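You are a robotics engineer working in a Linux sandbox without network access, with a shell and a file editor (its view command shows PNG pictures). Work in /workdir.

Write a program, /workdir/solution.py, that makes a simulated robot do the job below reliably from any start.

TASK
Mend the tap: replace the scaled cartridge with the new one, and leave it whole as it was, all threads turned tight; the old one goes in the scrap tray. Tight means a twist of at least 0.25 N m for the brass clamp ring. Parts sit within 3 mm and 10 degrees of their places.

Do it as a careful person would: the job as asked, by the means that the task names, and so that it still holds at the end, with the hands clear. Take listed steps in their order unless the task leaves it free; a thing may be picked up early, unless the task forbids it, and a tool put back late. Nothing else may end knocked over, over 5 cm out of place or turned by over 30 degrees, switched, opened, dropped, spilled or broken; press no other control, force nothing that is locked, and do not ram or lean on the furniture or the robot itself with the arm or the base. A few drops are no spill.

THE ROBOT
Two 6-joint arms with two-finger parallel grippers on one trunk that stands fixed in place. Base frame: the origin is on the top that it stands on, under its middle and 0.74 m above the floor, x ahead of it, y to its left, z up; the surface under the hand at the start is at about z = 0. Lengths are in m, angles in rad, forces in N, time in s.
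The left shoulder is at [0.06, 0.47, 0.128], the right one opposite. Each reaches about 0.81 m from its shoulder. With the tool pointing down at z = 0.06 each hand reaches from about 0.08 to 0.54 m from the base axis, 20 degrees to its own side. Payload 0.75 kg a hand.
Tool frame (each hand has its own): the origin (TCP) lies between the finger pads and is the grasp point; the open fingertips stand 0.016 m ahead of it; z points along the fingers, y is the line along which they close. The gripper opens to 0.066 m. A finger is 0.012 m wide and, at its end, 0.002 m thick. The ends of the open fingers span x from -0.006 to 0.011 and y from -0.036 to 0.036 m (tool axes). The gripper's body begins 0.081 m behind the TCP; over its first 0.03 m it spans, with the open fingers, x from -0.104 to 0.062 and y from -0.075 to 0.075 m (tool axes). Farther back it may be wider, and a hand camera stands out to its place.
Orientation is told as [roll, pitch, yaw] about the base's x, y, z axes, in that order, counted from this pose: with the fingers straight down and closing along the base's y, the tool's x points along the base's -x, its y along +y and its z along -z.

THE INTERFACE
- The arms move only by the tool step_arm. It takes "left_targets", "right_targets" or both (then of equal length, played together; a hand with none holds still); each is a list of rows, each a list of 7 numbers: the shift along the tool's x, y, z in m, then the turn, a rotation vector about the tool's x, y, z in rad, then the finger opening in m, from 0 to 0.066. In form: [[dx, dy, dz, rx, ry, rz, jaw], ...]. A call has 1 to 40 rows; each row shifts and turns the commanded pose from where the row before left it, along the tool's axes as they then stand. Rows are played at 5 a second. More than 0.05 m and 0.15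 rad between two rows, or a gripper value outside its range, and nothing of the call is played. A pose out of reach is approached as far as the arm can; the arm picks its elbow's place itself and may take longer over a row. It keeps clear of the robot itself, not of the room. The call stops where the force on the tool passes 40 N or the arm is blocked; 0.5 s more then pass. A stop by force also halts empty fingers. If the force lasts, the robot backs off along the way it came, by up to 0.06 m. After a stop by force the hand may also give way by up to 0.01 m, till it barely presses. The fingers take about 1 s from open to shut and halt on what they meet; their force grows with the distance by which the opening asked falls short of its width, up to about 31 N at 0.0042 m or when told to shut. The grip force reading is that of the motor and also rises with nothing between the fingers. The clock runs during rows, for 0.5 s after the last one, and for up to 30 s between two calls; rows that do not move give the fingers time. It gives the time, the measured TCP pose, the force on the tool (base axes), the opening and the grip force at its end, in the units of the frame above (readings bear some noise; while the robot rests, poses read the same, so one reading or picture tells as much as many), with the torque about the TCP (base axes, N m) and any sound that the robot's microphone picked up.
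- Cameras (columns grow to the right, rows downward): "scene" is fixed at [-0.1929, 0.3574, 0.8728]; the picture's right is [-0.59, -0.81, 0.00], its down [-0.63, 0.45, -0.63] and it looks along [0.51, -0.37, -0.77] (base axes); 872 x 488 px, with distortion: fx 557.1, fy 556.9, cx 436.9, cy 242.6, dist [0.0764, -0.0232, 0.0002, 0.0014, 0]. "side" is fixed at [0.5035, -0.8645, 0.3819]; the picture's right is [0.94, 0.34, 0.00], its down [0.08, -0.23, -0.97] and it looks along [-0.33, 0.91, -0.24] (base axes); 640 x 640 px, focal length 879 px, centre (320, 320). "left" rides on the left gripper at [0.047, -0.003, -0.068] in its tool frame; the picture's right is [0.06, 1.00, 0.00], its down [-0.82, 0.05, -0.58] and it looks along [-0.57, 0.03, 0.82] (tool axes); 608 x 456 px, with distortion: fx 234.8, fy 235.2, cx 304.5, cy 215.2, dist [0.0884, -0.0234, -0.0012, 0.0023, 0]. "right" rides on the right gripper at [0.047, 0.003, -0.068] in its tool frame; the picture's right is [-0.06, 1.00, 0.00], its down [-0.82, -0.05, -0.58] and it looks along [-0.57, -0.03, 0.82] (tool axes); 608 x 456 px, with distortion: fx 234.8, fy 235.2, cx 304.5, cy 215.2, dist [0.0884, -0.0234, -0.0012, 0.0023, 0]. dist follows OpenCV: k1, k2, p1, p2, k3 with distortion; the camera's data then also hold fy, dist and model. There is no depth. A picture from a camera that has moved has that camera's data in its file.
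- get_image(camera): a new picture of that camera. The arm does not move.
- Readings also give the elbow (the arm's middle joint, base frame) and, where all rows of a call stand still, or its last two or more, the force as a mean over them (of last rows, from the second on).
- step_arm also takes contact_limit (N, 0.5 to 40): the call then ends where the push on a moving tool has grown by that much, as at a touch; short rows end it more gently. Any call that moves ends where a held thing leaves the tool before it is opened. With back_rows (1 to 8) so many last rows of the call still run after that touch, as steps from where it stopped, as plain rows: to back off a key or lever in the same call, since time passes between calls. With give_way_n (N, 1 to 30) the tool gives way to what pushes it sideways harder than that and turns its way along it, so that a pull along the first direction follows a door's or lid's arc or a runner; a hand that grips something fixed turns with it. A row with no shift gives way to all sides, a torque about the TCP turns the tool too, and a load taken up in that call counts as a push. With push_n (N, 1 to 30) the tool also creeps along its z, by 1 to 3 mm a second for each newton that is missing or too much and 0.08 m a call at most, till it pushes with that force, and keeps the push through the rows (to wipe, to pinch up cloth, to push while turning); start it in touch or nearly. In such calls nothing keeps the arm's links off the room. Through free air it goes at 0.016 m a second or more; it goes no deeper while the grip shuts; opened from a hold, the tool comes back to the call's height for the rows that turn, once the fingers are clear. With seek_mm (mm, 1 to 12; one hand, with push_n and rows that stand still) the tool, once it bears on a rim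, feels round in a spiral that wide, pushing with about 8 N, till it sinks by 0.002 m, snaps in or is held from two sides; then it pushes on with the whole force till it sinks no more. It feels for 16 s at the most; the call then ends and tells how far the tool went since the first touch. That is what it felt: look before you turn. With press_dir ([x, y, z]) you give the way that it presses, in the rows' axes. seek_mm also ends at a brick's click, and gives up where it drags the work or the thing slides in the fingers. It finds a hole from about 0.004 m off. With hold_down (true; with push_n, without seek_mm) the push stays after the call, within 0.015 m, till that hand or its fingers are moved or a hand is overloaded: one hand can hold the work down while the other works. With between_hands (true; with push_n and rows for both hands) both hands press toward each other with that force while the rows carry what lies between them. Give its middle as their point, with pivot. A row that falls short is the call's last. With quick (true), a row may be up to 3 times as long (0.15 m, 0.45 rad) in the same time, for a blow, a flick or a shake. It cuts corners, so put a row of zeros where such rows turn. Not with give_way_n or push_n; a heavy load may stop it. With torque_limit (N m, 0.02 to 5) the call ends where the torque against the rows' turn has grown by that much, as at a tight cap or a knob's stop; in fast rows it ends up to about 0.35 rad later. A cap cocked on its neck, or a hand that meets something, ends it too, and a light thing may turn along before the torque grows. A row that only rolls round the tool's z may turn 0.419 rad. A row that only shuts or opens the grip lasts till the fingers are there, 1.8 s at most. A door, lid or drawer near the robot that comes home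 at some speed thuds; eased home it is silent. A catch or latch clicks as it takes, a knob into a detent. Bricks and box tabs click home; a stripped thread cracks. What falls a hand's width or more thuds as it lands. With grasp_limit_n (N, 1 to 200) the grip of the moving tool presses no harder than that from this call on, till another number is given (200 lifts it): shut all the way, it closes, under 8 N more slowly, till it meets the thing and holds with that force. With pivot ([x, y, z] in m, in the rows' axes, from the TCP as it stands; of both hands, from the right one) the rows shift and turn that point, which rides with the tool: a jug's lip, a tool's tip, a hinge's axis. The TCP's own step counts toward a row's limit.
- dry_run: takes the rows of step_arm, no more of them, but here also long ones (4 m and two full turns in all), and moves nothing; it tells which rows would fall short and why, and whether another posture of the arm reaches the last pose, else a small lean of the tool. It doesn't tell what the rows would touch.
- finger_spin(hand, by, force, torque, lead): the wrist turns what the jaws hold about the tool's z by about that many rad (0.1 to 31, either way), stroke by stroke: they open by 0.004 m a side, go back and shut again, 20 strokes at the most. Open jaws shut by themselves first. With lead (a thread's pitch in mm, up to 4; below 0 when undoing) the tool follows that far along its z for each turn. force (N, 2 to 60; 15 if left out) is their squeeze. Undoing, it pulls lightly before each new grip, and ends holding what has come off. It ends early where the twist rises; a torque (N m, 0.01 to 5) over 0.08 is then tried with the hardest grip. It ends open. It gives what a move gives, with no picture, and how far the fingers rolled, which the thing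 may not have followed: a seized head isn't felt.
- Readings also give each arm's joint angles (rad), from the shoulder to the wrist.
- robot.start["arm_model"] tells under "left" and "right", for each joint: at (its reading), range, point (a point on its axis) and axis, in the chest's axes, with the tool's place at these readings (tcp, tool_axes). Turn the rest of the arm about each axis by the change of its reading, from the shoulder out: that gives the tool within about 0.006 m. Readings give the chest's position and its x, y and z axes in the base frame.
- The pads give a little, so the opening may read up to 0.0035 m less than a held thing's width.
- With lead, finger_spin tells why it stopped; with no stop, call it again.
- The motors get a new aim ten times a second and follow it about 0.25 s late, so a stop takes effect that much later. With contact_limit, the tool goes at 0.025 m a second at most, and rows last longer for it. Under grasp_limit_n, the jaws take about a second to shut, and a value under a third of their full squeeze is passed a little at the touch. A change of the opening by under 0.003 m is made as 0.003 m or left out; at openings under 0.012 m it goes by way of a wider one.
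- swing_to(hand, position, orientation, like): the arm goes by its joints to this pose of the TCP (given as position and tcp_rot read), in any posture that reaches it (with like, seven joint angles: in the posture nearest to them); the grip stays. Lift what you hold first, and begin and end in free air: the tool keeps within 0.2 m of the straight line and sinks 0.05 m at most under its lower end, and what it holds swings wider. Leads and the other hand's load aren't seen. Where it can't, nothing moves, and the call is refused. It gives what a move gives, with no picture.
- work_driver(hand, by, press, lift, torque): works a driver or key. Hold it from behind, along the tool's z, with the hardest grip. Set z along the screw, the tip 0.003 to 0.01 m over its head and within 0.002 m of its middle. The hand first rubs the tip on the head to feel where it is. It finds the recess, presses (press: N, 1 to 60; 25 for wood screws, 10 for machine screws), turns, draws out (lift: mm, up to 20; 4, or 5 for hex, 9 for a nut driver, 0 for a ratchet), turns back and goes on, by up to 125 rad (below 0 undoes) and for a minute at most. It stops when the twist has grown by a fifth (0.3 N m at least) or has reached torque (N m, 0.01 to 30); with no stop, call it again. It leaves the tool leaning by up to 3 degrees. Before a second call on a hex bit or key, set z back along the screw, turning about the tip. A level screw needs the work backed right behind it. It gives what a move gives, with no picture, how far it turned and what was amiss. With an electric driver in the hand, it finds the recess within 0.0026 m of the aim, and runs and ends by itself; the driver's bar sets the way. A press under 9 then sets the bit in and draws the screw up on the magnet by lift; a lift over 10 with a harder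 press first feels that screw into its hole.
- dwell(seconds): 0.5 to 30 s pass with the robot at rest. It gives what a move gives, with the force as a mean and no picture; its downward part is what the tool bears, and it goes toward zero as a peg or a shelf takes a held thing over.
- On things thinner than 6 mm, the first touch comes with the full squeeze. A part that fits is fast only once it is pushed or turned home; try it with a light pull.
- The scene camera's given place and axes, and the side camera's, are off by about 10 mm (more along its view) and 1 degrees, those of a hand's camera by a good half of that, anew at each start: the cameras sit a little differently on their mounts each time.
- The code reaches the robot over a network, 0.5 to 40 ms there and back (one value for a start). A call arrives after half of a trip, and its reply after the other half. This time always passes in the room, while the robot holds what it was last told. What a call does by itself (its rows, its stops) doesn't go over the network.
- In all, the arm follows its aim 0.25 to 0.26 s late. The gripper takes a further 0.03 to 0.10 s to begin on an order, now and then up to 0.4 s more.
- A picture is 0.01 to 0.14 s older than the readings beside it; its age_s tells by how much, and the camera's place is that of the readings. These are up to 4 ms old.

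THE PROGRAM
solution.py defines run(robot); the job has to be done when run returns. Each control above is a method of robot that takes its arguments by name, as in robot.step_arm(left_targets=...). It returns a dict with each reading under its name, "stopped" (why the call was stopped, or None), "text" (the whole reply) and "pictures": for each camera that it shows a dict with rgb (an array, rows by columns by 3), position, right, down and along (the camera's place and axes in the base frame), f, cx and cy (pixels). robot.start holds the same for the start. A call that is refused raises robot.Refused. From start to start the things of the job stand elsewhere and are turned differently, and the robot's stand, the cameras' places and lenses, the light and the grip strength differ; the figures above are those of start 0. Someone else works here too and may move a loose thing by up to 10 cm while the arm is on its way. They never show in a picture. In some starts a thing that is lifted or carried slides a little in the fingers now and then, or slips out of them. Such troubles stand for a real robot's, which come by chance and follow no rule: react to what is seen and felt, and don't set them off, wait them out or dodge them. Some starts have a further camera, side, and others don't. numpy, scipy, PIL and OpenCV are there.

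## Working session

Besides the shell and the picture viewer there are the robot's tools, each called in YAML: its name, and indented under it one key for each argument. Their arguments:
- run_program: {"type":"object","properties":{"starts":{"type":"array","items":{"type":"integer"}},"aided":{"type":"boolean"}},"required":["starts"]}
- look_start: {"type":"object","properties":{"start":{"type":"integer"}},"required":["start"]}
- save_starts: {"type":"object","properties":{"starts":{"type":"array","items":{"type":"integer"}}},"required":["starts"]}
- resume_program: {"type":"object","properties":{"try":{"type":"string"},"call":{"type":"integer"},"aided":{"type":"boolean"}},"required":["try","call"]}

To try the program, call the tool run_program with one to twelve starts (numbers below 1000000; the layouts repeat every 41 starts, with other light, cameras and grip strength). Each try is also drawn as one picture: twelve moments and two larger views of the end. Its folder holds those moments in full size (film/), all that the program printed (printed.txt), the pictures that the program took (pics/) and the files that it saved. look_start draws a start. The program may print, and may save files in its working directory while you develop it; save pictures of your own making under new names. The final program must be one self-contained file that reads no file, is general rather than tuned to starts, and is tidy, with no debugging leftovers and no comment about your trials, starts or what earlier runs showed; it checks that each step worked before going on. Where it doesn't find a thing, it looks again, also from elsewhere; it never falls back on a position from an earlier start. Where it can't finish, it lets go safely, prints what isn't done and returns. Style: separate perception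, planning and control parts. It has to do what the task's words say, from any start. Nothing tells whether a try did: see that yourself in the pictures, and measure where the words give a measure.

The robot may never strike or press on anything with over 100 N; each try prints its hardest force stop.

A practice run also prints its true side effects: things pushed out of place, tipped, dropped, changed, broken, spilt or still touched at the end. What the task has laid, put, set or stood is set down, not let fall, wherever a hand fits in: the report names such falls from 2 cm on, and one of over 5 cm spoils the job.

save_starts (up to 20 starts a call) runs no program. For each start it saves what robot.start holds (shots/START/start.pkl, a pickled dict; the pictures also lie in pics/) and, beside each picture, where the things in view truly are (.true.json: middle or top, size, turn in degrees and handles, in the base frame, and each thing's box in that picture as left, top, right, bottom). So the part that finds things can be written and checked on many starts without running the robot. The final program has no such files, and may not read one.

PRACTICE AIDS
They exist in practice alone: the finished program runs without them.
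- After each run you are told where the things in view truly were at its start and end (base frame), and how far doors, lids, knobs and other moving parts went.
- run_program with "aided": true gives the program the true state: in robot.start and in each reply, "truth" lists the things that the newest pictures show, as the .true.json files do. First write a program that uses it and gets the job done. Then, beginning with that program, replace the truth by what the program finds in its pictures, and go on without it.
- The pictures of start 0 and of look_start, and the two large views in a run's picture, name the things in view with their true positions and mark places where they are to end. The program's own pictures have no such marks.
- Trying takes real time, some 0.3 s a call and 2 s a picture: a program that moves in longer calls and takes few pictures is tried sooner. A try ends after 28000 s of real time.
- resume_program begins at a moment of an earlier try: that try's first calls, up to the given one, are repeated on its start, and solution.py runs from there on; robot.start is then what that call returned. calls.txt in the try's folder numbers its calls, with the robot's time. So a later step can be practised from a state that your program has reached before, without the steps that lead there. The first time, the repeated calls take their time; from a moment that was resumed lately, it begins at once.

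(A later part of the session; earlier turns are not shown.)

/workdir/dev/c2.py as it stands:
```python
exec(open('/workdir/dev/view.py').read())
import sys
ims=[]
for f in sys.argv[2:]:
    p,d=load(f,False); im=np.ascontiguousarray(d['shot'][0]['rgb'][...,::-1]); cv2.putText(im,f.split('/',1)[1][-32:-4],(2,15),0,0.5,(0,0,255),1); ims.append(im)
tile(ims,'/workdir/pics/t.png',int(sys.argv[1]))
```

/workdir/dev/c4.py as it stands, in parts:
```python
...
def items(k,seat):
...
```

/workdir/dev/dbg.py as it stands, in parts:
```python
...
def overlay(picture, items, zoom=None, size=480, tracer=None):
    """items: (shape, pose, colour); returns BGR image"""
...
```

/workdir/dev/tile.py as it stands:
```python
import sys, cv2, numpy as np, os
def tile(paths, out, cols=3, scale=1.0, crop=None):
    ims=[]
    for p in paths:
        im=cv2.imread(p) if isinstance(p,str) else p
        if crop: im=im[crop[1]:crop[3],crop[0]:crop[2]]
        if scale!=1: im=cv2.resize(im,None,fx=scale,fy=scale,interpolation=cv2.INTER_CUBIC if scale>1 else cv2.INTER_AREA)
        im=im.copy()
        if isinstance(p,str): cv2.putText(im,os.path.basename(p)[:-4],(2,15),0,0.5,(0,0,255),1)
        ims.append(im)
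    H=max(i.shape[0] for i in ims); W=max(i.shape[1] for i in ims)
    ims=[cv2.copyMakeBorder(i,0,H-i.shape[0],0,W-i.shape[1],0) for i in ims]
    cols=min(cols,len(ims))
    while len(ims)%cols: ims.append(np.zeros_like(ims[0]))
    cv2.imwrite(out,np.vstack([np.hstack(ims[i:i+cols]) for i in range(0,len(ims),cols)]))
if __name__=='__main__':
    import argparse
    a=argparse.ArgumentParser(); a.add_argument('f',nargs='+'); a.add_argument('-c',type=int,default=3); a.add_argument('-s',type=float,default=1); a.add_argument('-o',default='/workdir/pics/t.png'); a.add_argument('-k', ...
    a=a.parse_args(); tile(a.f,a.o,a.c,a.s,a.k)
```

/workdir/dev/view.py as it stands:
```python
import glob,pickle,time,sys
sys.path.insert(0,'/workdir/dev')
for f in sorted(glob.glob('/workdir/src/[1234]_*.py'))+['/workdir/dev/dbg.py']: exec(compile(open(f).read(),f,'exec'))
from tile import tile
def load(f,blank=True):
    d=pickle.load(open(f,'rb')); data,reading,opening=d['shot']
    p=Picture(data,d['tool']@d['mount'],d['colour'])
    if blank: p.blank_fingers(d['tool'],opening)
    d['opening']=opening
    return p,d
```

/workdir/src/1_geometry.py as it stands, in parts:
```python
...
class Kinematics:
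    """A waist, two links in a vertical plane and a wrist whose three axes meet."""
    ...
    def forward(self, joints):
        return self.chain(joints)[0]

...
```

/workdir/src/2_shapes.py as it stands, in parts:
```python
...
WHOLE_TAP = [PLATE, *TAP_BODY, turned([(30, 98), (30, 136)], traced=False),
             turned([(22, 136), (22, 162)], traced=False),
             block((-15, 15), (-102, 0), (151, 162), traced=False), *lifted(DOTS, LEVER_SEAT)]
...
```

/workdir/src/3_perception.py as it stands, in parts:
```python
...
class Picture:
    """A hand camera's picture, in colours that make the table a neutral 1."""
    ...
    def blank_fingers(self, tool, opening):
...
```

run_program:
  starts: [3,5,6,8,11,12,15,20,26,32,33,37]
  aided: true

```text
start 3: the program ran to its end; ended at 190 s after 80 calls; force stops 0; side effects: none; picture: runs/018_start3/film.png
truly, at the start (base frame, m): spare basin tap middle [0.22, 0.049, 0.055], turned -114.0 degrees; new cartridge middle [0.151, 0.339, 0.017], turned 96.0 degrees; chrome dome middle [0.238, 0.041, 0.117], turned -114.0 degrees; chrome lever middle [0.202, 0.057, 0.15], turned -114.0 degrees; scrap top [0.314, -0.257, 0.004], turned -96.0 degrees; tap leaflet middle [0.532, 0.119, 0.133], turned -90.0 degrees; scrap tray middle [0.314, -0.257, 0.018], turned -96.0 degrees; cartridge board middle [0.264, 0.38, 0.004], turned -75.0 degrees; blue shorts middle [0.539, -0.299, 0.033], its own corners (two of the hem, then the upper outer ends) [[0.493, -0.289, 0.001], [0.502, -0.419, 0.001], [0.607, -0.417, 0.006], [0.632, -0.269, 0.002]], the middle of its top edge [0.559, -0.375, 0.001], 18% lying open
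truly, at the end (base frame, m): spare basin tap middle [0.22, 0.049, 0.055], turned -114.0 degrees; new cartridge middle [0.151, 0.339, 0.017], turned 96.0 degrees; chrome dome middle [0.238, 0.041, 0.117], turned -114.0 degrees; chrome lever middle [0.202, 0.057, 0.15], turned -114.0 degrees; scrap top [0.314, -0.257, 0.004], turned -96.0 degrees; cartridge board middle [0.264, 0.38, 0.004], turned -75.0 degrees; scrap tray middle [0.314, -0.257, 0.018], turned -96.0 degrees; blue shorts middle [0.539, -0.299, 0.033], its own corners (two of the hem, then the upper outer ends) [[0.493, -0.289, 0.001], [0.502, -0.419, 0.001], [0.607, -0.417, 0.006], [0.632, -0.269, 0.002]], the middle of its top edge [0.559, -0.375, 0.001], 18% lying open

start 5: the program ran to its end; ended at 194 s after 80 calls; force stops 0; side effects: none; picture: runs/018_start5/film.png
truly, at the start (base frame, m): spare basin tap middle [0.18, 0.009, 0.055], turned -91.0 degrees; new cartridge middle [0.148, 0.183, 0.018], turned -58.0 degrees; chrome dome middle [0.2, 0.008, 0.117], turned -91.0 degrees; chrome lever middle [0.16, 0.009, 0.15], turned -91.0 degrees; scrap top [0.241, -0.192, 0.004], turned -108.0 degrees; scrap tray middle [0.241, -0.192, 0.018], turned -108.0 degrees; cartridge board middle [0.272, 0.263, 0.004], turned -103.0 degrees; tap leaflet middle [0.527, 0.063, 0.133], turned -101.0 degrees; blue shorts middle [0.539, -0.349, 0.033], its own corners (two of the hem, then the upper outer ends) [[0.493, -0.339, 0.001], [0.502, -0.469, 0.001], [0.607, -0.467, 0.006], [0.632, -0.319, 0.002]], the middle of its top edge [0.559, -0.425, 0.001], 18% lying open
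truly, at the end (base frame, m): spare basin tap middle [0.18, 0.009, 0.055], turned -91.0 degrees; new cartridge middle [0.148, 0.183, 0.018], turned -58.0 degrees; chrome dome middle [0.2, 0.008, 0.117], turned -91.0 degrees; chrome lever middle [0.16, 0.009, 0.15], turned -91.0 degrees; scrap top [0.241, -0.192, 0.004], turned -108.0 degrees; cartridge board middle [0.272, 0.263, 0.004], turned -103.0 degrees; scrap tray middle [0.241, -0.192, 0.018], turned -108.0 degrees; blue shorts middle [0.539, -0.349, 0.033], its own corners (two of the hem, then the upper outer ends) [[0.493, -0.339, 0.001], [0.502, -0.469, 0.001], [0.607, -0.467, 0.006], [0.632, -0.319, 0.002]], the middle of its top edge [0.559, -0.425, 0.001], 18% lying open; iron heat dial middle [0.145, 0.834, 0.218], turned to 0.0 degrees (shut 0.0, open 270.0)
truly, parts that move: iron heat dial turns from 0 (shut) to 270 (open) degrees: 0 at the start, 0 to 0 on the way, 0 at the end

start 6: the program ran to its end; ended at 184 s after 80 calls; force stops 0; side effects: none; picture: runs/018_start6/film.png
truly, at the start (base frame, m): spare basin tap middle [0.187, 0.085, 0.055], turned -157.0 degrees; new cartridge middle [0.237, 0.453, 0.034], turned -93.0 degrees; chrome dome middle [0.195, 0.067, 0.117], turned -157.0 degrees; chrome lever middle [0.18, 0.103, 0.15], turned -157.0 degrees; scrap top [0.25, -0.181, 0.004], turned -86.0 degrees; cartridge board middle [0.191, 0.337, 0.004], turned -87.0 degrees; blue shorts middle [0.489, -0.299, 0.033], its own corners (two of the hem, then the upper outer ends) [[0.443, -0.289, 0.001], [0.452, -0.419, 0.001], [0.557, -0.417, 0.006], [0.582, -0.269, 0.002]], the middle of its top edge [0.509, -0.375, 0.001], 18% lying open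; scrap tray middle [0.25, -0.181, 0.018], turned -86.0 degrees
truly, at the end (base frame, m): spare basin tap middle [0.187, 0.085, 0.055], turned -157.0 degrees; new cartridge middle [0.237, 0.453, 0.034], turned -93.0 degrees; chrome dome middle [0.195, 0.067, 0.117], turned -157.0 degrees; chrome lever middle [0.18, 0.103, 0.15], turned -157.0 degrees; scrap top [0.25, -0.181, 0.004], turned -86.0 degrees; cartridge board middle [0.191, 0.337, 0.004], turned -87.0 degrees; blue shorts middle [0.489, -0.299, 0.033], its own corners (two of the hem, then the upper outer ends) [[0.443, -0.289, 0.001], [0.452, -0.419, 0.001], [0.557, -0.417, 0.006], [0.582, -0.269, 0.002]], the middle of its top edge [0.509, -0.375, 0.001], 18% lying open; scrap tray middle [0.25, -0.181, 0.018], turned -86.0 degrees

start 8: the program ran to its end; ended at 188 s after 80 calls; force stops 0; side effects: none; picture: runs/018_start8/film.png
truly, at the start (base frame, m): spare basin tap middle [0.306, -0.019, 0.055], turned -38.0 degrees; new cartridge middle [0.349, 0.225, 0.042], turned -112.0 degrees; chrome dome middle [0.318, -0.003, 0.117], turned -38.0 degrees; chrome lever middle [0.294, -0.034, 0.15], turned -38.0 degrees; scrap top [0.301, -0.346, 0.004], turned -58.0 degrees; tap leaflet middle [0.559, -0.036, 0.133], turned -86.0 degrees; scrap tray middle [0.301, -0.346, 0.018], turned -58.0 degrees; cartridge board middle [0.337, 0.284, 0.004], turned -108.0 degrees; blue shorts middle [0.539, -0.399, 0.033], its own corners (two of the hem, then the upper outer ends) [[0.493, -0.389, 0.001], [0.502, -0.519, 0.001], [0.607, -0.517, 0.006], [0.632, -0.369, 0.002]], the middle of its top edge [0.559, -0.475, 0.001], 18% lying open
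truly, at the end (base frame, m): spare basin tap middle [0.306, -0.019, 0.055], turned -38.0 degrees; new cartridge middle [0.349, 0.225, 0.042], turned -112.0 degrees; chrome dome middle [0.318, -0.003, 0.117], turned -38.0 degrees; chrome lever middle [0.294, -0.034, 0.15], turned -38.0 degrees; scrap top [0.301, -0.346, 0.004], turned -58.0 degrees; scrap tray middle [0.301, -0.346, 0.018], turned -58.0 degrees; cartridge board middle [0.337, 0.284, 0.004], turned -108.0 degrees; blue shorts middle [0.539, -0.399, 0.033], its own corners (two of the hem, then the upper outer ends) [[0.493, -0.389, 0.001], [0.502, -0.519, 0.001], [0.607, -0.517, 0.006], [0.632, -0.369, 0.002]], the middle of its top edge [0.559, -0.475, 0.001], 18% lying open; iron middle [0.14, 0.77, 0.215], turned 70.0 degrees
truly, parts that move: iron heat dial turns from 0 (shut) to 270 (open) degrees: 0 at the start, 0 to 0 on the way, 0 at the end

start 11: the program ran to its end; ended at 191 s after 80 calls; force stops 0; side effects: none; picture: runs/018_start11/film.png
truly, at the start (base frame, m): spare basin tap middle [0.172, -0.063, 0.055], turned -98.0 degrees; new cartridge middle [0.127, 0.16, 0.034], turned -62.0 degrees; chrome dome middle [0.192, -0.066, 0.117], turned -98.0 degrees; chrome lever middle [0.152, -0.06, 0.15], turned -98.0 degrees; scrap top [0.237, -0.292, 0.004], turned -59.0 degrees; scrap tray middle [0.237, -0.292, 0.018], turned -59.0 degrees; cartridge board middle [0.317, 0.248, 0.004], turned -94.0 degrees; tap leaflet middle [0.529, -0.032, 0.133], turned -90.0 degrees; blue shorts middle [0.489, -0.399, 0.033], its own corners (two of the hem, then the upper outer ends) [[0.443, -0.389, 0.001], [0.452, -0.519, 0.001], [0.557, -0.517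, 0.006], [0.582, -0.369, 0.002]], the middle of its top edge [0.509, -0.475, 0.001], 18% lying open; iron middle [0.09, 0.77, 0.215], turned 70.0 degrees
truly, at the end (base frame, m): spare basin tap middle [0.172, -0.063, 0.055], turned -98.0 degrees; new cartridge middle [0.127, 0.16, 0.034], turned -62.0 degrees; chrome dome middle [0.192, -0.066, 0.117], turned -98.0 degrees; chrome lever middle [0.152, -0.06, 0.15], turned -98.0 degrees; scrap top [0.237, -0.292, 0.004], turned -59.0 degrees; scrap tray middle [0.237, -0.292, 0.018], turned -59.0 degrees; cartridge board middle [0.317, 0.248, 0.004], turned -94.0 degrees; blue shorts middle [0.489, -0.399, 0.033], its own corners (two of the hem, then the upper outer ends) [[0.443, -0.389, 0.001], [0.452, -0.519, 0.001], [0.557, -0.517, 0.006], [0.582, -0.369, 0.002]], the middle of its top edge [0.509, -0.475, 0.001], 18% lying open; iron middle [0.09, 0.77, 0.215], turned 70.0 degrees
truly, parts that move: iron heat dial turns from 0 (shut) to 270 (open) degrees: 0 at the start, 0 to 0 on the way, 0 at the end

start 12: the program ran to its end; ended at 192 s after 80 calls; force stops 0; side effects: none; picture: runs/018_start12/film.png
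truly, at the start (base frame, m): spare basin tap middle [0.296, 0.001, 0.055], turned -68.0 degrees; new cartridge middle [0.159, 0.338, 0.018], turned 81.0 degrees; chrome dome middle [0.314, 0.008, 0.117], turned -68.0 degrees; chrome lever middle [0.278, -0.006, 0.15], turned -68.0 degrees; scrap top [0.289, -0.354, 0.004], turned -114.0 degrees; cartridge board middle [0.268, 0.265, 0.004], turned -95.0 degrees; tap leaflet middle [0.548, -0.057, 0.133], turned -86.0 degrees; scrap tray middle [0.289, -0.354, 0.018], turned -114.0 degrees
truly, at the end (base frame, m): spare basin tap middle [0.296, 0.001, 0.055], turned -68.0 degrees; new cartridge middle [0.159, 0.338, 0.018], turned 81.0 degrees; chrome dome middle [0.314, 0.008, 0.117], turned -68.0 degrees; chrome lever middle [0.278, -0.006, 0.15], turned -68.0 degrees; scrap top [0.289, -0.354, 0.004], turned -114.0 degrees; scrap tray middle [0.289, -0.354, 0.018], turned -114.0 degrees; cartridge board middle [0.268, 0.265, 0.004], turned -95.0 degrees; iron heat dial middle [0.145, 0.784, 0.218], turned to 0.0 degrees (shut 0.0, open 270.0); blue shorts middle [0.539, -0.399, 0.033], its own corners (two of the hem, then the upper outer ends) [[0.493, -0.389, 0.001], [0.502, -0.519, 0.001], [0.607, -0.517, 0.006], [0.632, -0.369, 0.002]], the middle of its top edge [0.559, -0.475, 0.001], 18% lying open; iron middle [0.14, 0.77, 0.215], turned 70.0 degrees
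truly, parts that move: iron heat dial turns from 0 (shut) to 270 (open) degrees: 0 at the start, 0 to 0 on the way, 0 at the end

start 15: the program ran to its end; ended at 190 s after 80 calls; force stops 0; side effects: none; picture: runs/018_start15/film.png
truly, at the start (base frame, m): spare basin tap middle [0.198, -0.061, 0.055], turned -69.0 degrees; new cartridge middle [0.336, 0.177, 0.037], turned 13.0 degrees; chrome dome middle [0.217, -0.054, 0.117], turned -69.0 degrees; chrome lever middle [0.18, -0.068, 0.15], turned -69.0 degrees; scrap top [0.274, -0.285, 0.004], turned -85.0 degrees; scrap tray middle [0.274, -0.285, 0.018], turned -85.0 degrees; cartridge board middle [0.318, 0.277, 0.004], turned -115.0 degrees; blue shorts middle [0.539, -0.349, 0.033], its own corners (two of the hem, then the upper outer ends) [[0.493, -0.339, 0.001], [0.502, -0.469, 0.001], [0.607, -0.467, 0.006], [0.632, -0.319, 0.002]], the middle of its top edge [0.559, -0.425, 0.001], 18% lying open; tap leaflet middle [0.571, 0.045, 0.133], turned -86.0 degrees
truly, at the end (base frame, m): spare basin tap middle [0.198, -0.061, 0.055], turned -69.0 degrees; new cartridge middle [0.336, 0.177, 0.037], turned 13.0 degrees; chrome dome middle [0.217, -0.054, 0.117], turned -69.0 degrees; chrome lever middle [0.18, -0.068, 0.15], turned -69.0 degrees; scrap top [0.274, -0.285, 0.004], turned -85.0 degrees; scrap tray middle [0.274, -0.285, 0.018], turned -85.0 degrees; cartridge board middle [0.318, 0.277, 0.004], turned -115.0 degrees; blue shorts middle [0.539, -0.349, 0.033], its own corners (two of the hem, then the upper outer ends) [[0.493, -0.339, 0.001], [0.502, -0.469, 0.001], [0.607, -0.467, 0.006], [0.632, -0.319, 0.002]], the middle of its top edge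 [0.559, -0.425, 0.001], 18% lying open
truly, parts that move: iron heat dial turns from 0 (shut) to 270 (open) degrees: 0 at the start, 0 to 0 on the way, 0 at the end

start 20: the program ran to its end; ended at 191 s after 80 calls; force stops 0; side effects: none; picture: runs/018_start20/film.png
truly, at the start (base frame, m): spare basin tap middle [0.197, -0.03, 0.055], turned -55.0 degrees; new cartridge middle [0.102, 0.332, 0.034], turned -109.0 degrees; chrome dome middle [0.214, -0.019, 0.117], turned -55.0 degrees; chrome lever middle [0.181, -0.041, 0.15], turned -55.0 degrees; scrap top [0.208, -0.29, 0.004], turned -58.0 degrees; tap leaflet middle [0.46, 0.021, 0.133], turned -95.0 degrees; scrap tray middle [0.208, -0.29, 0.018], turned -58.0 degrees; cartridge board middle [0.232, 0.275, 0.004], turned -57.0 degrees; blue shorts middle [0.439, -0.349, 0.033], its own corners (two of the hem, then the upper outer ends) [[0.393, -0.339, 0.001], [0.402, -0.469, 0.001], [0.507, -0.467, 0.006], [0.532, -0.319, 0.002]], the middle of its top edge [0.459, -0.425, 0.001], 18% lying open
truly, at the end (base frame, m): spare basin tap middle [0.197, -0.03, 0.055], turned -55.0 degrees; new cartridge middle [0.102, 0.332, 0.034], turned -109.0 degrees; chrome dome middle [0.214, -0.019, 0.117], turned -55.0 degrees; chrome lever middle [0.181, -0.041, 0.15], turned -55.0 degrees; scrap top [0.208, -0.29, 0.004], turned -58.0 degrees; scrap tray middle [0.208, -0.29, 0.018], turned -58.0 degrees; blue shorts middle [0.439, -0.349, 0.033], its own corners (two of the hem, then the upper outer ends) [[0.393, -0.339, 0.001], [0.402, -0.469, 0.001], [0.507, -0.467, 0.006], [0.532, -0.319, 0.002]], the middle of its top edge [0.459, -0.425, 0.001], 18%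 lying open; cartridge board middle [0.232, 0.275, 0.004], turned -57.0 degrees

start 26: the program ran to its end; ended at 188 s after 80 calls; force stops 0; side effects: none; picture: runs/018_start26/film.png
truly, at the start (base frame, m): spare basin tap middle [0.19, 0.059, 0.055], turned -59.0 degrees; new cartridge middle [0.188, 0.309, 0.037], turned -178.0 degrees; chrome dome middle [0.208, 0.069, 0.117], turned -59.0 degrees; chrome lever middle [0.174, 0.049, 0.15], turned -59.0 degrees; scrap top [0.247, -0.23, 0.004], turned -63.0 degrees; cartridge board middle [0.271, 0.324, 0.004], turned -73.0 degrees; tap leaflet middle [0.529, 0.143, 0.133], turned -91.0 degrees; scrap tray middle [0.247, -0.23, 0.018], turned -63.0 degrees; blue shorts middle [0.539, -0.299, 0.033], its own corners (two of the hem, then the upper outer ends) [[0.493, -0.289, 0.001], [0.502, -0.419, 0.001], [0.607, -0.417, 0.006], [0.632, -0.269, 0.002]], the middle of its top edge [0.559, -0.375, 0.001], 18% lying open
truly, at the end (base frame, m): spare basin tap middle [0.19, 0.059, 0.055], turned -59.0 degrees; new cartridge middle [0.188, 0.309, 0.037], turned -178.0 degrees; chrome dome middle [0.208, 0.069, 0.117], turned -59.0 degrees; chrome lever middle [0.174, 0.049, 0.15], turned -59.0 degrees; scrap top [0.247, -0.23, 0.004], turned -63.0 degrees; cartridge board middle [0.271, 0.324, 0.004], turned -73.0 degrees; scrap tray middle [0.247, -0.23, 0.018], turned -63.0 degrees; blue shorts middle [0.539, -0.299, 0.033], its own corners (two of the hem, then the upper outer ends) [[0.493, -0.289, 0.001], [0.502, -0.419, 0.001], [0.607, -0.417, 0.006], [0.632, -0.269, 0.002]], the middle of its top edge [0.559, -0.375, 0.001], 18% lying open; tap leaflet middle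 [0.529, 0.143, 0.133], turned -91.0 degrees

start 32: the program ran to its end; ended at 189 s after 80 calls; force stops 0; side effects: none; picture: runs/018_start32/film.png
truly, at the start (base frame, m): spare basin tap middle [0.318, 0.057, 0.055], turned -100.0 degrees; new cartridge middle [0.357, 0.22, 0.034], turned -48.0 degrees; chrome dome middle [0.338, 0.053, 0.117], turned -100.0 degrees; chrome lever middle [0.299, 0.06, 0.15], turned -100.0 degrees; scrap top [0.27, -0.29, 0.004], turned -83.0 degrees; cartridge board middle [0.243, 0.236, 0.004], turned -96.0 degrees; scrap tray middle [0.27, -0.29, 0.018], turned -83.0 degrees; tap leaflet middle [0.579, -0.001, 0.133], turned -88.0 degrees
truly, at the end (base frame, m): spare basin tap middle [0.318, 0.057, 0.055], turned -100.0 degrees; new cartridge middle [0.357, 0.22, 0.034], turned -48.0 degrees; chrome dome middle [0.338, 0.053, 0.117], turned -100.0 degrees; chrome lever middle [0.299, 0.06, 0.15], turned -100.0 degrees; scrap top [0.27, -0.29, 0.004], turned -83.0 degrees; scrap tray middle [0.27, -0.29, 0.018], turned -83.0 degrees; cartridge board middle [0.243, 0.236, 0.004], turned -96.0 degrees; iron middle [0.14, 0.77, 0.215], turned 70.0 degrees; blue shorts middle [0.539, -0.399, 0.033], its own corners (two of the hem, then the upper outer ends) [[0.493, -0.389, 0.001], [0.502, -0.519, 0.001], [0.607, -0.517, 0.006], [0.632, -0.369, 0.002]], the middle of its top edge [0.559, -0.475, 0.001], 18% lying open
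truly, parts that move: iron heat dial turns from 0 (shut) to 270 (open) degrees: 0 at the start, 0 to 0 on the way, 0 at the end

start 33: the program ran to its end; ended at 187 s after 80 calls; force stops 0; side effects: none; picture: runs/018_start33/film.png
truly, at the start (base frame, m): spare basin tap middle [0.197, 0.079, 0.055], turned -132.0 degrees; new cartridge middle [0.335, 0.247, 0.034], turned -122.0 degrees; chrome dome middle [0.211, 0.066, 0.117], turned -132.0 degrees; chrome lever middle [0.182, 0.092, 0.15], turned -132.0 degrees; scrap top [0.264, -0.23, 0.004], turned -101.0 degrees; cartridge board middle [0.292, 0.346, 0.004], turned -89.0 degrees; tap leaflet middle [0.532, 0.107, 0.133], turned -76.0 degrees; scrap tray middle [0.264, -0.23, 0.018], turned -101.0 degrees; blue shorts middle [0.539, -0.299, 0.033], its own corners (two of the hem, then the upper outer ends) [[0.493, -0.289, 0.001], [0.502, -0.419, 0.001], [0.607, -0.417, 0.006], [0.632, -0.269, 0.002]], the middle of its top edge [0.559, -0.375, 0.001], 18% lying open
truly, at the end (base frame, m): spare basin tap middle [0.197, 0.079, 0.055], turned -132.0 degrees; new cartridge middle [0.335, 0.247, 0.034], turned -122.0 degrees; chrome dome middle [0.211, 0.066, 0.117], turned -132.0 degrees; chrome lever middle [0.182, 0.092, 0.15], turned -132.0 degrees; scrap top [0.264, -0.23, 0.004], turned -101.0 degrees; cartridge board middle [0.292, 0.346, 0.004], turned -89.0 degrees; scrap tray middle [0.264, -0.23, 0.018], turned -101.0 degrees; blue shorts middle [0.539, -0.299, 0.033], its own corners (two of the hem, then the upper outer ends) [[0.493, -0.289, 0.001], [0.502, -0.419, 0.001], [0.607, -0.417, 0.006], [0.632, -0.269, 0.002]], the middle of its top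 edge [0.559, -0.375, 0.001], 18% lying open

start 37: the program ran to its end; ended at 186 s after 80 calls; force stops 0; side effects: none; picture: runs/018_start37/film.png
truly, at the start (base frame, m): spare basin tap middle [0.314, 0.144, 0.055], turned -90.0 degrees; new cartridge middle [0.221, 0.409, 0.034], turned 8.0 degrees; chrome dome middle [0.334, 0.143, 0.117], turned -90.0 degrees; chrome lever middle [0.294, 0.144, 0.15], turned -90.0 degrees; scrap top [0.276, -0.145, 0.004], turned -64.0 degrees; cartridge board middle [0.367, 0.353, 0.004], turned -119.0 degrees; blue shorts middle [0.539, -0.299, 0.033], its own corners (two of the hem, then the upper outer ends) [[0.493, -0.289, 0.001], [0.502, -0.419, 0.001], [0.607, -0.417, 0.006], [0.632, -0.269, 0.002]], the middle of its top edge [0.559, -0.375, 0.001], 18% lying open
truly, at the end (base frame, m): spare basin tap middle [0.314, 0.144, 0.055], turned -90.0 degrees; new cartridge middle [0.221, 0.409, 0.034], turned 8.0 degrees; chrome dome middle [0.334, 0.143, 0.117], turned -90.0 degrees; chrome lever middle [0.294, 0.144, 0.15], turned -90.0 degrees; scrap top [0.276, -0.145, 0.004], turned -64.0 degrees; cartridge board middle [0.367, 0.353, 0.004], turned -119.0 degrees; blue shorts middle [0.539, -0.299, 0.033], its own corners (two of the hem, then the upper outer ends) [[0.493, -0.289, 0.001], [0.502, -0.419, 0.001], [0.607, -0.417, 0.006], [0.632, -0.269, 0.002]], the middle of its top edge [0.559, -0.375, 0.001], 18% lying open; scrap tray middle [0.276, -0.145, 0.018], turned -64.0 degrees
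```

```bash
cd /workdir; for r in runs/018_*; do echo == $r; grep -v cartridge $r/dev.txt | grep -v scrap | cut -c1-220; done; python dev/c2.py 3 $(for s in 3 15 8; do ls runs/018_start$s/*close.pkl | sed -n '1p;4p;5p'; done)
```

```text
== runs/018_start11
#17 left mount [ 4.5 -2.8  6.3] mm [ 0.56  0.11 -0.06] deg 0.93 survey [0.1, 0.14, 0.17, 0.1, 0.2, 0.11]
#30 right mount [-3.2 -1.4 12.6] mm [-0.76 -0.34  0.71] deg 0.9 survey [0.16, 0.12, 0.5, 0.87, 0.1, 0.18]
#30 rough [7.3 4.7 0. ] mm [0.   0.   1.89] deg
#45 [0.66, 0.62, 0.64, 0.71, 0.69, 0.78, 0.75] offsets [ 0.   -0.2   0.28  1.6  -1.12  1.36] tap err [-1.9 -1.5  0. ] mm [0.   0.   0.93] deg 7
#70 [0.76, 0.54, 0.17, 0.45, 0.62, 0.66, 0.68] offsets [-0.    0.    0.53  0.18 -0.28  2.24] tap err [-0.4 -1.   0. ] mm [0.   0.   0.28] deg 5
== runs/018_start12
#17 left mount [-0.5  1.1 -7.1] mm [-0.32 -0.04  0.52] deg 0.93 survey [0.11, 0.1, 0.09, 0.61, 0.67, 0.12]
#30 right mount [-2.9  3.  14.9] mm [ 0.68  0.05 -0.03] deg 0.89 survey [0.12, 0.16, 0.13, 0.6, 0.71, 0.21]
#30 rough [25.9  6.8  0. ] mm [ 0.    0.   -1.97] deg
#45 [0.74, 0.74, 0.72, 0.76, 0.82, 0.77, 0.78] offsets [-0.   -0.37  0.24  4.67 -1.02 -2.03] tap err [-13.2  -6.9   0. ] mm [0.   0.   1.56] deg 7
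#70 [0.81, 0.66, 0.19, 0.71, 0.74, 0.77, 0.75] offsets [ 0.    0.07 -0.17  0.02 -0.31 -2.6 ] tap err [0.  0.7 0. ] mm [ 0.    0.   -0.16] deg 6
== runs/018_start15
#17 left mount [ 0.8  1.3 11.1] mm [-0.32  0.05 -0.32] deg 0.92 survey [0.07, 0.11, 0.53, 0.19, 0.65, 0.11]
#30 right mount [ 1.4  4.3 -4.2] mm [ 0.11  0.13 -0.46] deg 0.94 survey [0.15, 0.13, 0.52, 0.88, 0.22, 0.16]
#30 rough [-4.2 12.1  0. ] mm [ 0.    0.   -1.39] deg
#45 [0.77, 0.76, 0.78, 0.8, 0.8, 0.83, 0.83] offsets [-0.   -0.29 -0.16  2.45  1.92 -0.65] tap err [-8.1 -9.7  0. ] mm [0.   0.   0.04] deg 7
#70 [0.78, 0.64, 0.29, 0.63, 0.7, 0.76, 0.68] offsets [ 0.    0.02 -0.54 -0.25 -1.06 -3.21] tap err [2.  4.5 0. ] mm [0.   0.   0.33] deg 6
== runs/018_start20
#17 left mount [-5.8 -2.6  6.2] mm [ 0.37  0.69 -0.74] deg 0.9 survey [0.09, 0.22, 0.38, 0.72, 0.33, 0.17]
#30 right mount [ 6.   4.2 -1.3] mm [-0.06  0.09 -0.02] deg 0.94 survey [0.23, 0.19, 0.16, 0.19, 0.19, 0.29]
#30 rough [ 0.4 24.8  0. ] mm [0.   0.   2.69] deg
#45 [0.7, 0.72, 0.78, 0.78, 0.81, 0.84, 0.83] offsets [ 0.    0.03  0.13 -1.58  0.01  0.11] tap err [4.  0.5 0. ] mm [0.   0.   0.08] deg 7
#70 [0.82, 0.74, 0.2, 0.73, 0.77, 0.79, 0.77] offsets [-0.   -0.1  -0.16  3.35 -1.35 -2.26] tap err [ 1.8 -5.4  0. ] mm [ 0.    0.   -0.48] deg 6
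== runs/018_start26
#17 left mount [-0.4 -2.5  0. ] mm [-0.25  0.13 -0.17] deg 0.92 survey [0.16, 0.09, 0.54, 0.14, 0.11, 0.21]
#30 right mount [-1.8  6.7  8.7] mm [-0.27 -0.29 -0.3 ] deg 0.92 survey [0.2, 0.09, 0.13, 0.11, 0.73, 0.11]
#30 rough [-3.1 19.4  0. ] mm [ 0.   0.  -1.5] deg
#45 [0.73, 0.68, 0.73, 0.67, 0.78, 0.75, 0.71] offsets [-0.   -0.08 -0.06  3.02  3.15 -1.15] tap err [-14.8 -14.7   0. ] mm [0.   0.   0.64] deg 7
#70 [0.81, 0.75, 0.16, 0.72, 0.74, 0.78, 0.78] offsets [ 0.   -0.15 -0.04  1.63  0.32  0.99] tap err [-0.3 -4.6  0. ] mm [ 0.    0.   -0.37] deg 6
== runs/018_start3
#17 left mount [-6.6  3.9 -0.2] mm [ 0.32 -0.02  0.32] deg 0.93 survey [0.13, 0.14, 0.55, 0.83, 0.7, 0.37]
#30 right mount [-0.8 -4.7 -0.2] mm [ 0.26  0.18 -0.13] deg 0.94 survey [0.14, 0.09, 0.11, 0.87, 0.85, 0.12]
#30 rough [-7.4  0.4  0. ] mm [0.   0.   0.72] deg
#45 [0.83, 0.78, 0.8, 0.74, 0.81, 0.83, 0.85] offsets [-0.   -0.15 -0.03  2.42  1.41  1.1 ] tap err [  0.4 -12.9   0. ] mm [0.   0.   0.33] deg 7
#70 [0.77, 0.54, 0.23, 0.82, 0.82, 0.79, 0.18] offsets [-0.   -0.04  0.01  1.86 -2.08  2.08] tap err [2.2 3.7 0. ] mm [ 0.   0.  -0.9] deg 4
== runs/018_start32
#17 left mount [-2.1  0.5 -1.9] mm [-0.15  0.8   0.21] deg 0.92 survey [0.1, 0.12, 0.12, 0.54, 0.24, 0.17]
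#30 right mount [ 1.9  3.5 -3.2] mm [-0.03 -0.37  0.52] deg 0.93 survey [0.14, 0.11, 0.15, 0.16, 0.62, 0.11]
#30 rough [6.6 1.7 0. ] mm [ 0.    0.   -0.61] deg
#45 [0.76, 0.75, 0.79, 0.73, 0.73, 0.79, 0.81] offsets [-0.   -0.24  0.06  0.5  -0.84 -0.58] tap err [-1.1 -0.6  0. ] mm [0.   0.   0.09] deg 6
#70 [0.74, 0.54, 0.24, 0.66, 0.65, 0.74, 0.72] offsets [-0.   -0.16 -0.15  3.4   0.77  0.76] tap err [ 9.3 -9.8  0. ] mm [ 0.    0.   -0.61] deg 5
== runs/018_start33
#17 left mount [-6.2 -5.6 -2.2] mm [ 0.16  0.4  -0.14] deg 0.93 survey [0.35, 0.13, 0.37, 0.14, 0.84, 0.31]
#30 right mount [3.4 5.4 2.2] mm [ 0.86 -0.78  0.03] deg 0.91 survey [0.14, 0.08, 0.23, 0.15, 0.15, 0.13]
#30 rough [ 4.  -5.4  0. ] mm [0.   0.   1.47] deg
#45 [0.8, 0.63, 0.69, 0.65, 0.7, 0.77, 0.77] offsets [ 0.    0.25  0.18 -0.54 -2.55  0.76] tap err [-6.3  7.5  0. ] mm [0.   0.   0.42] deg 7
#70 [0.81, 0.63, 0.13, 0.81, 0.81, 0.73, 0.82] offsets [-0.    0.33 -0.05 -2.61 -0.48 -1.09] tap err [-9.   1.3  0. ] mm [0.   0.   0.97] deg 6
== runs/018_start37
#17 left mount [ 1.6 -0.8  2.5] mm [-0.24  0.13 -0.5 ] deg 0.94 survey [0.14, 0.12, 0.23, 0.76, 0.19, 0.77]
#30 right mount [ 5.9  0.7 -3.6] mm [-0.4  -0.29  0.64] deg 0.92 survey [0.11, 0.09, 0.12, 0.15, 0.7, 0.15]
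#30 rough [15.6 -7.9  0. ] mm [ 0.    0.   -1.32] deg
#45 [0.67, 0.72, 0.73, 0.7, 0.47, 0.72, 0.67] offsets [-0.   -0.12  0.    2.57  1.54 -0.33] tap err [ -7.3 -15.5   0. ] mm [ 0.    0.   -0.05] deg 6
#70 [0.79, 0.36, 0.69, 0.67, 0.61, 0.72, 0.76] offsets [ 0.    0.07  0.05 -1.69  2.3   0.62] tap err [-3.9 -5.9  0. ] mm [0.   0.   0.02] deg 6
== runs/018_start5
#17 left mount [ 1.3  4.1 -5.1] mm [-0.4   1.08  0.23] deg 0.9 survey [0.15, 0.11, 0.59, 0.16, 0.17, 0.16]
#30 right mount [ 2.3 -4.6 -5.9] mm [-0.1  -0.68  0.25] deg 0.92 survey [0.15, 0.09, 0.55, 0.74, 0.17, 0.14]
#30 rough [12.9 11.7  0. ] mm [ 0.    0.   -2.16] deg
#45 [0.75, 0.75, 0.76, 0.72, 0.72, 0.81, 0.74] offsets [-0.    0.18 -0.24  0.86 -2.31 -2.41] tap err [-2.   6.7  0. ] mm [0.   0.   0.31] deg 7
#70 [0.8, 0.61, 0.73, 0.72, 0.72, 0.74, 0.71] offsets [ 0.   -0.01  0.2  -0.48  0.34 -2.64] tap err [-0.4 -0.9  0. ] mm [ 0.    0.   -0.89] deg 7
== runs/018_start6
#17 left mount [  2.9   1.9 -13.4] mm [ 0.01  0.1  -0.08] deg 0.92 survey [0.13, 0.1, 0.54, 0.2, 0.22, 0.08]
#30 right mount [-1.  -4.4  7.2] mm [-0.19 -0.39  0.6 ] deg 0.92 survey [0.12, 0.1, 0.39, 0.14, 0.2, 0.14]
#30 rough [-28.7 -12.    0. ] mm [0.   0.   0.76] deg
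#45 [0.79, 0.72, 0.75, 0.71, 0.79, 0.83, 0.83] offsets [ 0.   -0.1  -0.04 -0.59 -0.2   0.76] tap err [-2.2  0.9  0. ] mm [ 0.    0.   -0.74] deg 7
#70 [0.8, 0.71, 0.73, 0.69, 0.63, 0.72, 0.68] offsets [-0.   -0.31  0.14  2.17  1.37 -1.8 ] tap err [11.3 -1.7  0. ] mm [ 0.   0.  -0.8] deg 6
== runs/018_start8
#17 left mount [-6.2  1.4  0.4] mm [-0.23  0.27 -0.1 ] deg 0.93 survey [0.06, 0.12, 0.09, 0.66, 0.68, 0.16]
#30 right mount [ 5.8 -2.1  8. ] mm [ 0.16 -0.26 -0.02] deg 0.93 survey [0.14, 0.13, 0.13, 0.65, 0.82, 0.24]
#30 rough [8.4 6.6 0. ] mm [ 0.    0.   -1.73] deg
#45 [0.75, 0.75, 0.78, 0.76, 0.8, 0.78, 0.79] offsets [-0.   -0.3  -0.04  2.41  1.12 -1.43] tap err [-11.5  -3.1   0. ] mm [0.   0.   0.54] deg 7
#70 [0.79, 0.64, 0.2, 0.69, 0.78, 0.79, 0.13] offsets [ 0.   -0.01 -0.14  1.69 -0.4  -1.19] tap err [-0.5 -5.7  0. ] mm [ 0.   0.  -0.2] deg 5
```

View /workdir/pics/t.png

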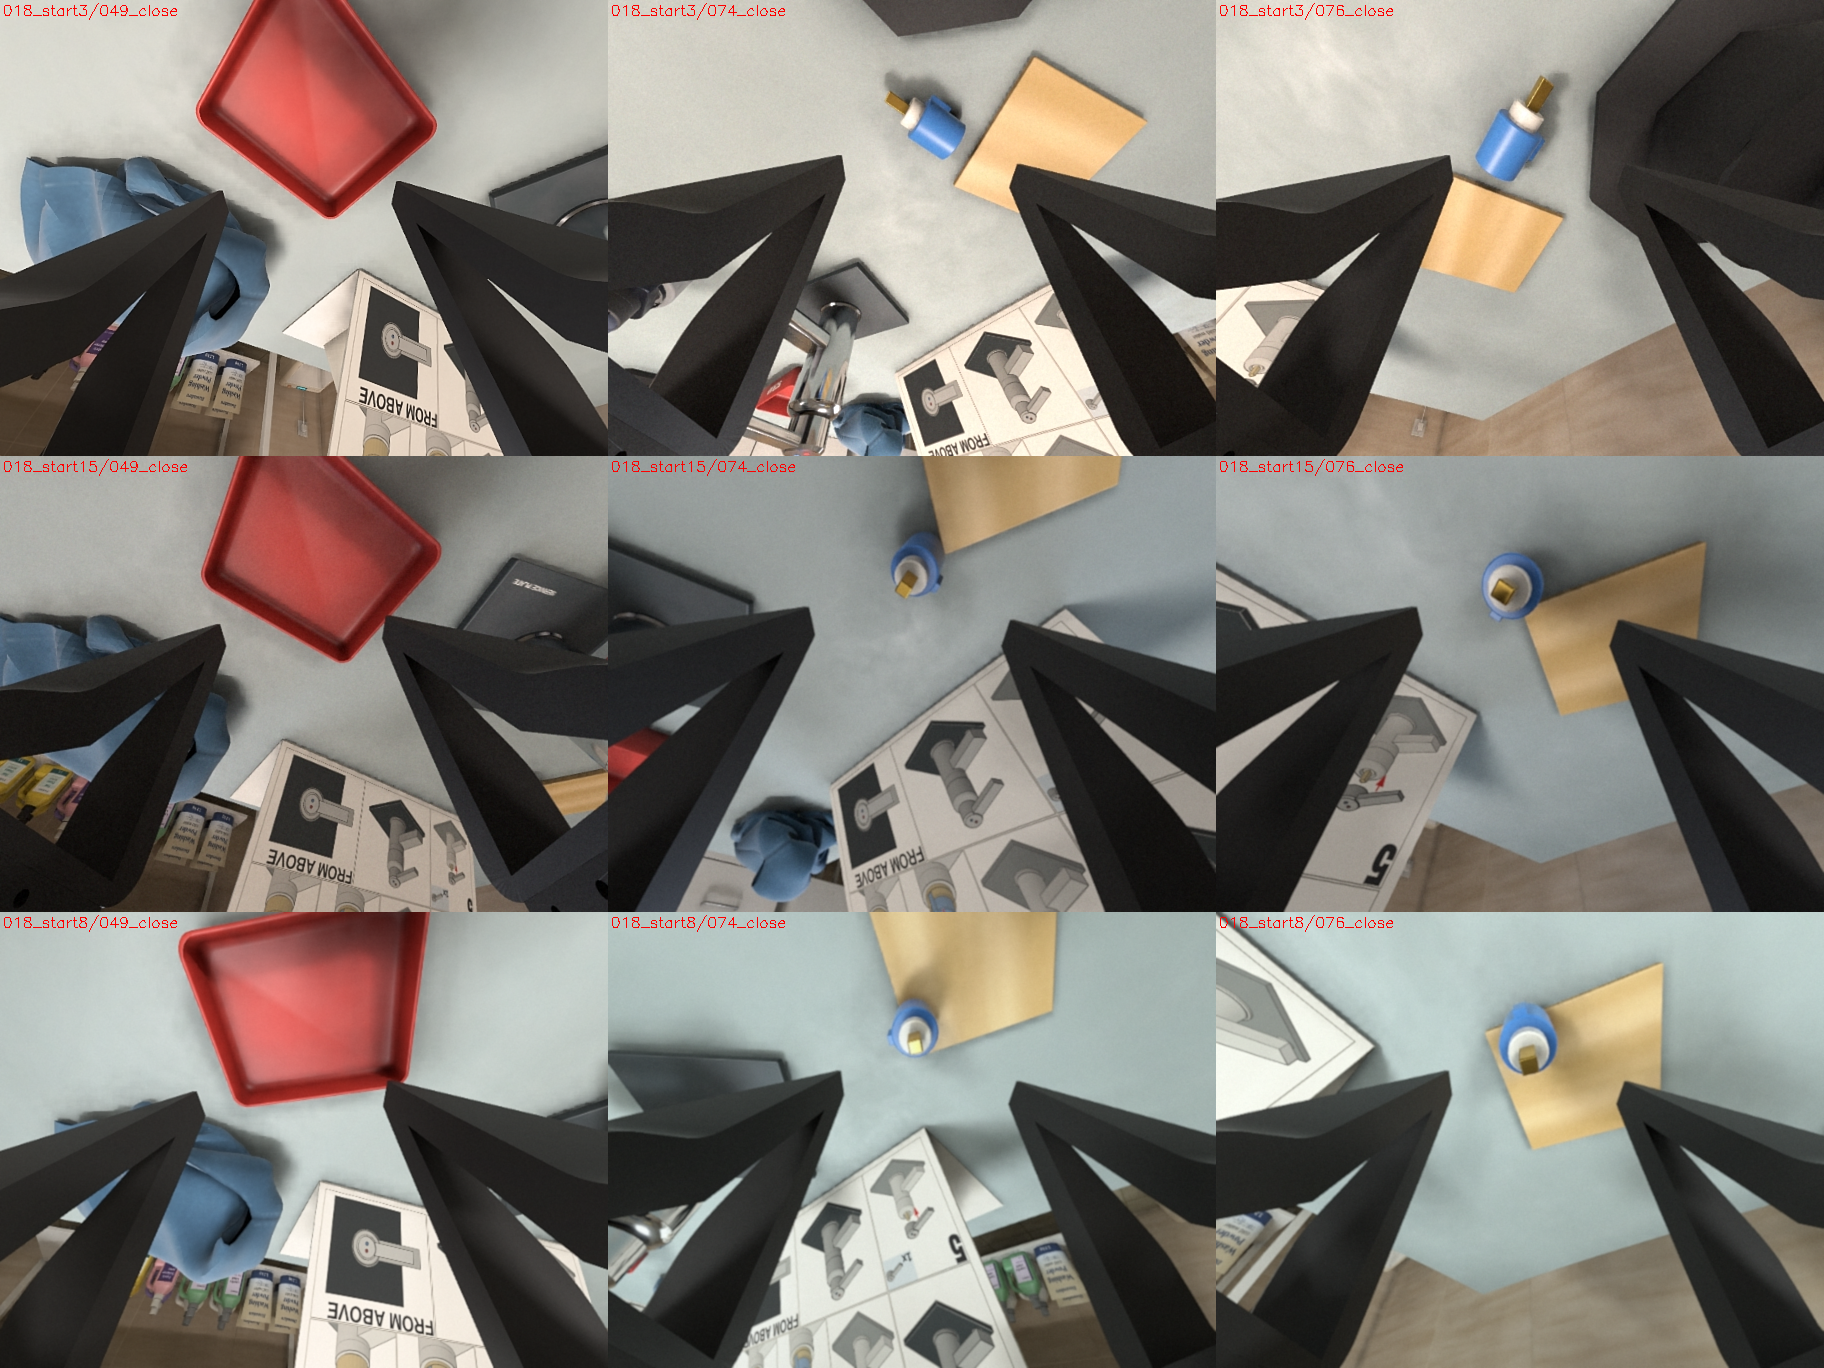

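```bash
cd /workdir; cat >> dev/view.py <<'E'
def survey_pics(run,key='survey',offsets=None):
    D=pickle.load(open(f'/workdir/runs/{run}/survey.pkl','rb')); out={}
    for side,d in D.items():
        K=d['K']=Kinematics(*d['kin']); P=[]
        for data,reading,opening in d[key]:
            tool=K.forward(reading+d['offsets']+(offsets[side] if offsets else 0)); p=Picture(data,tool@d['mount'],d['colour']); p.blank_fingers(tool,opening); P.append(p)
        out[side]=P
    return D,out
E
cat > dev/c5.py <<'E'
exec(open('/workdir/dev/view.py').read())
ims=[]
for s,k in((11,2),(3,2),(3,6),(37,1)):
    D,P=survey_pics(f'018_start{s}','cal'); ims.append(overlay(P['left'][k],[(WHOLE_TAP,D['left']['tap'],(0,255,0))]))
for s,side,ks in((6,'left',(3,4,5)),(6,'right',(4,)),(11,'left',(3,4,5)),(20,'right',(4,))):
    D,P=survey_pics(f'018_start{s}')
    for k in ks: ims.append(overlay(P[side][k],[(WHOLE_TAP,D[side]['tap'],(0,255,0))]))
tile(ims,'/workdir/pics/t.png',4,0.8)
E
python dev/c5.py
```

```text
(no output)
```

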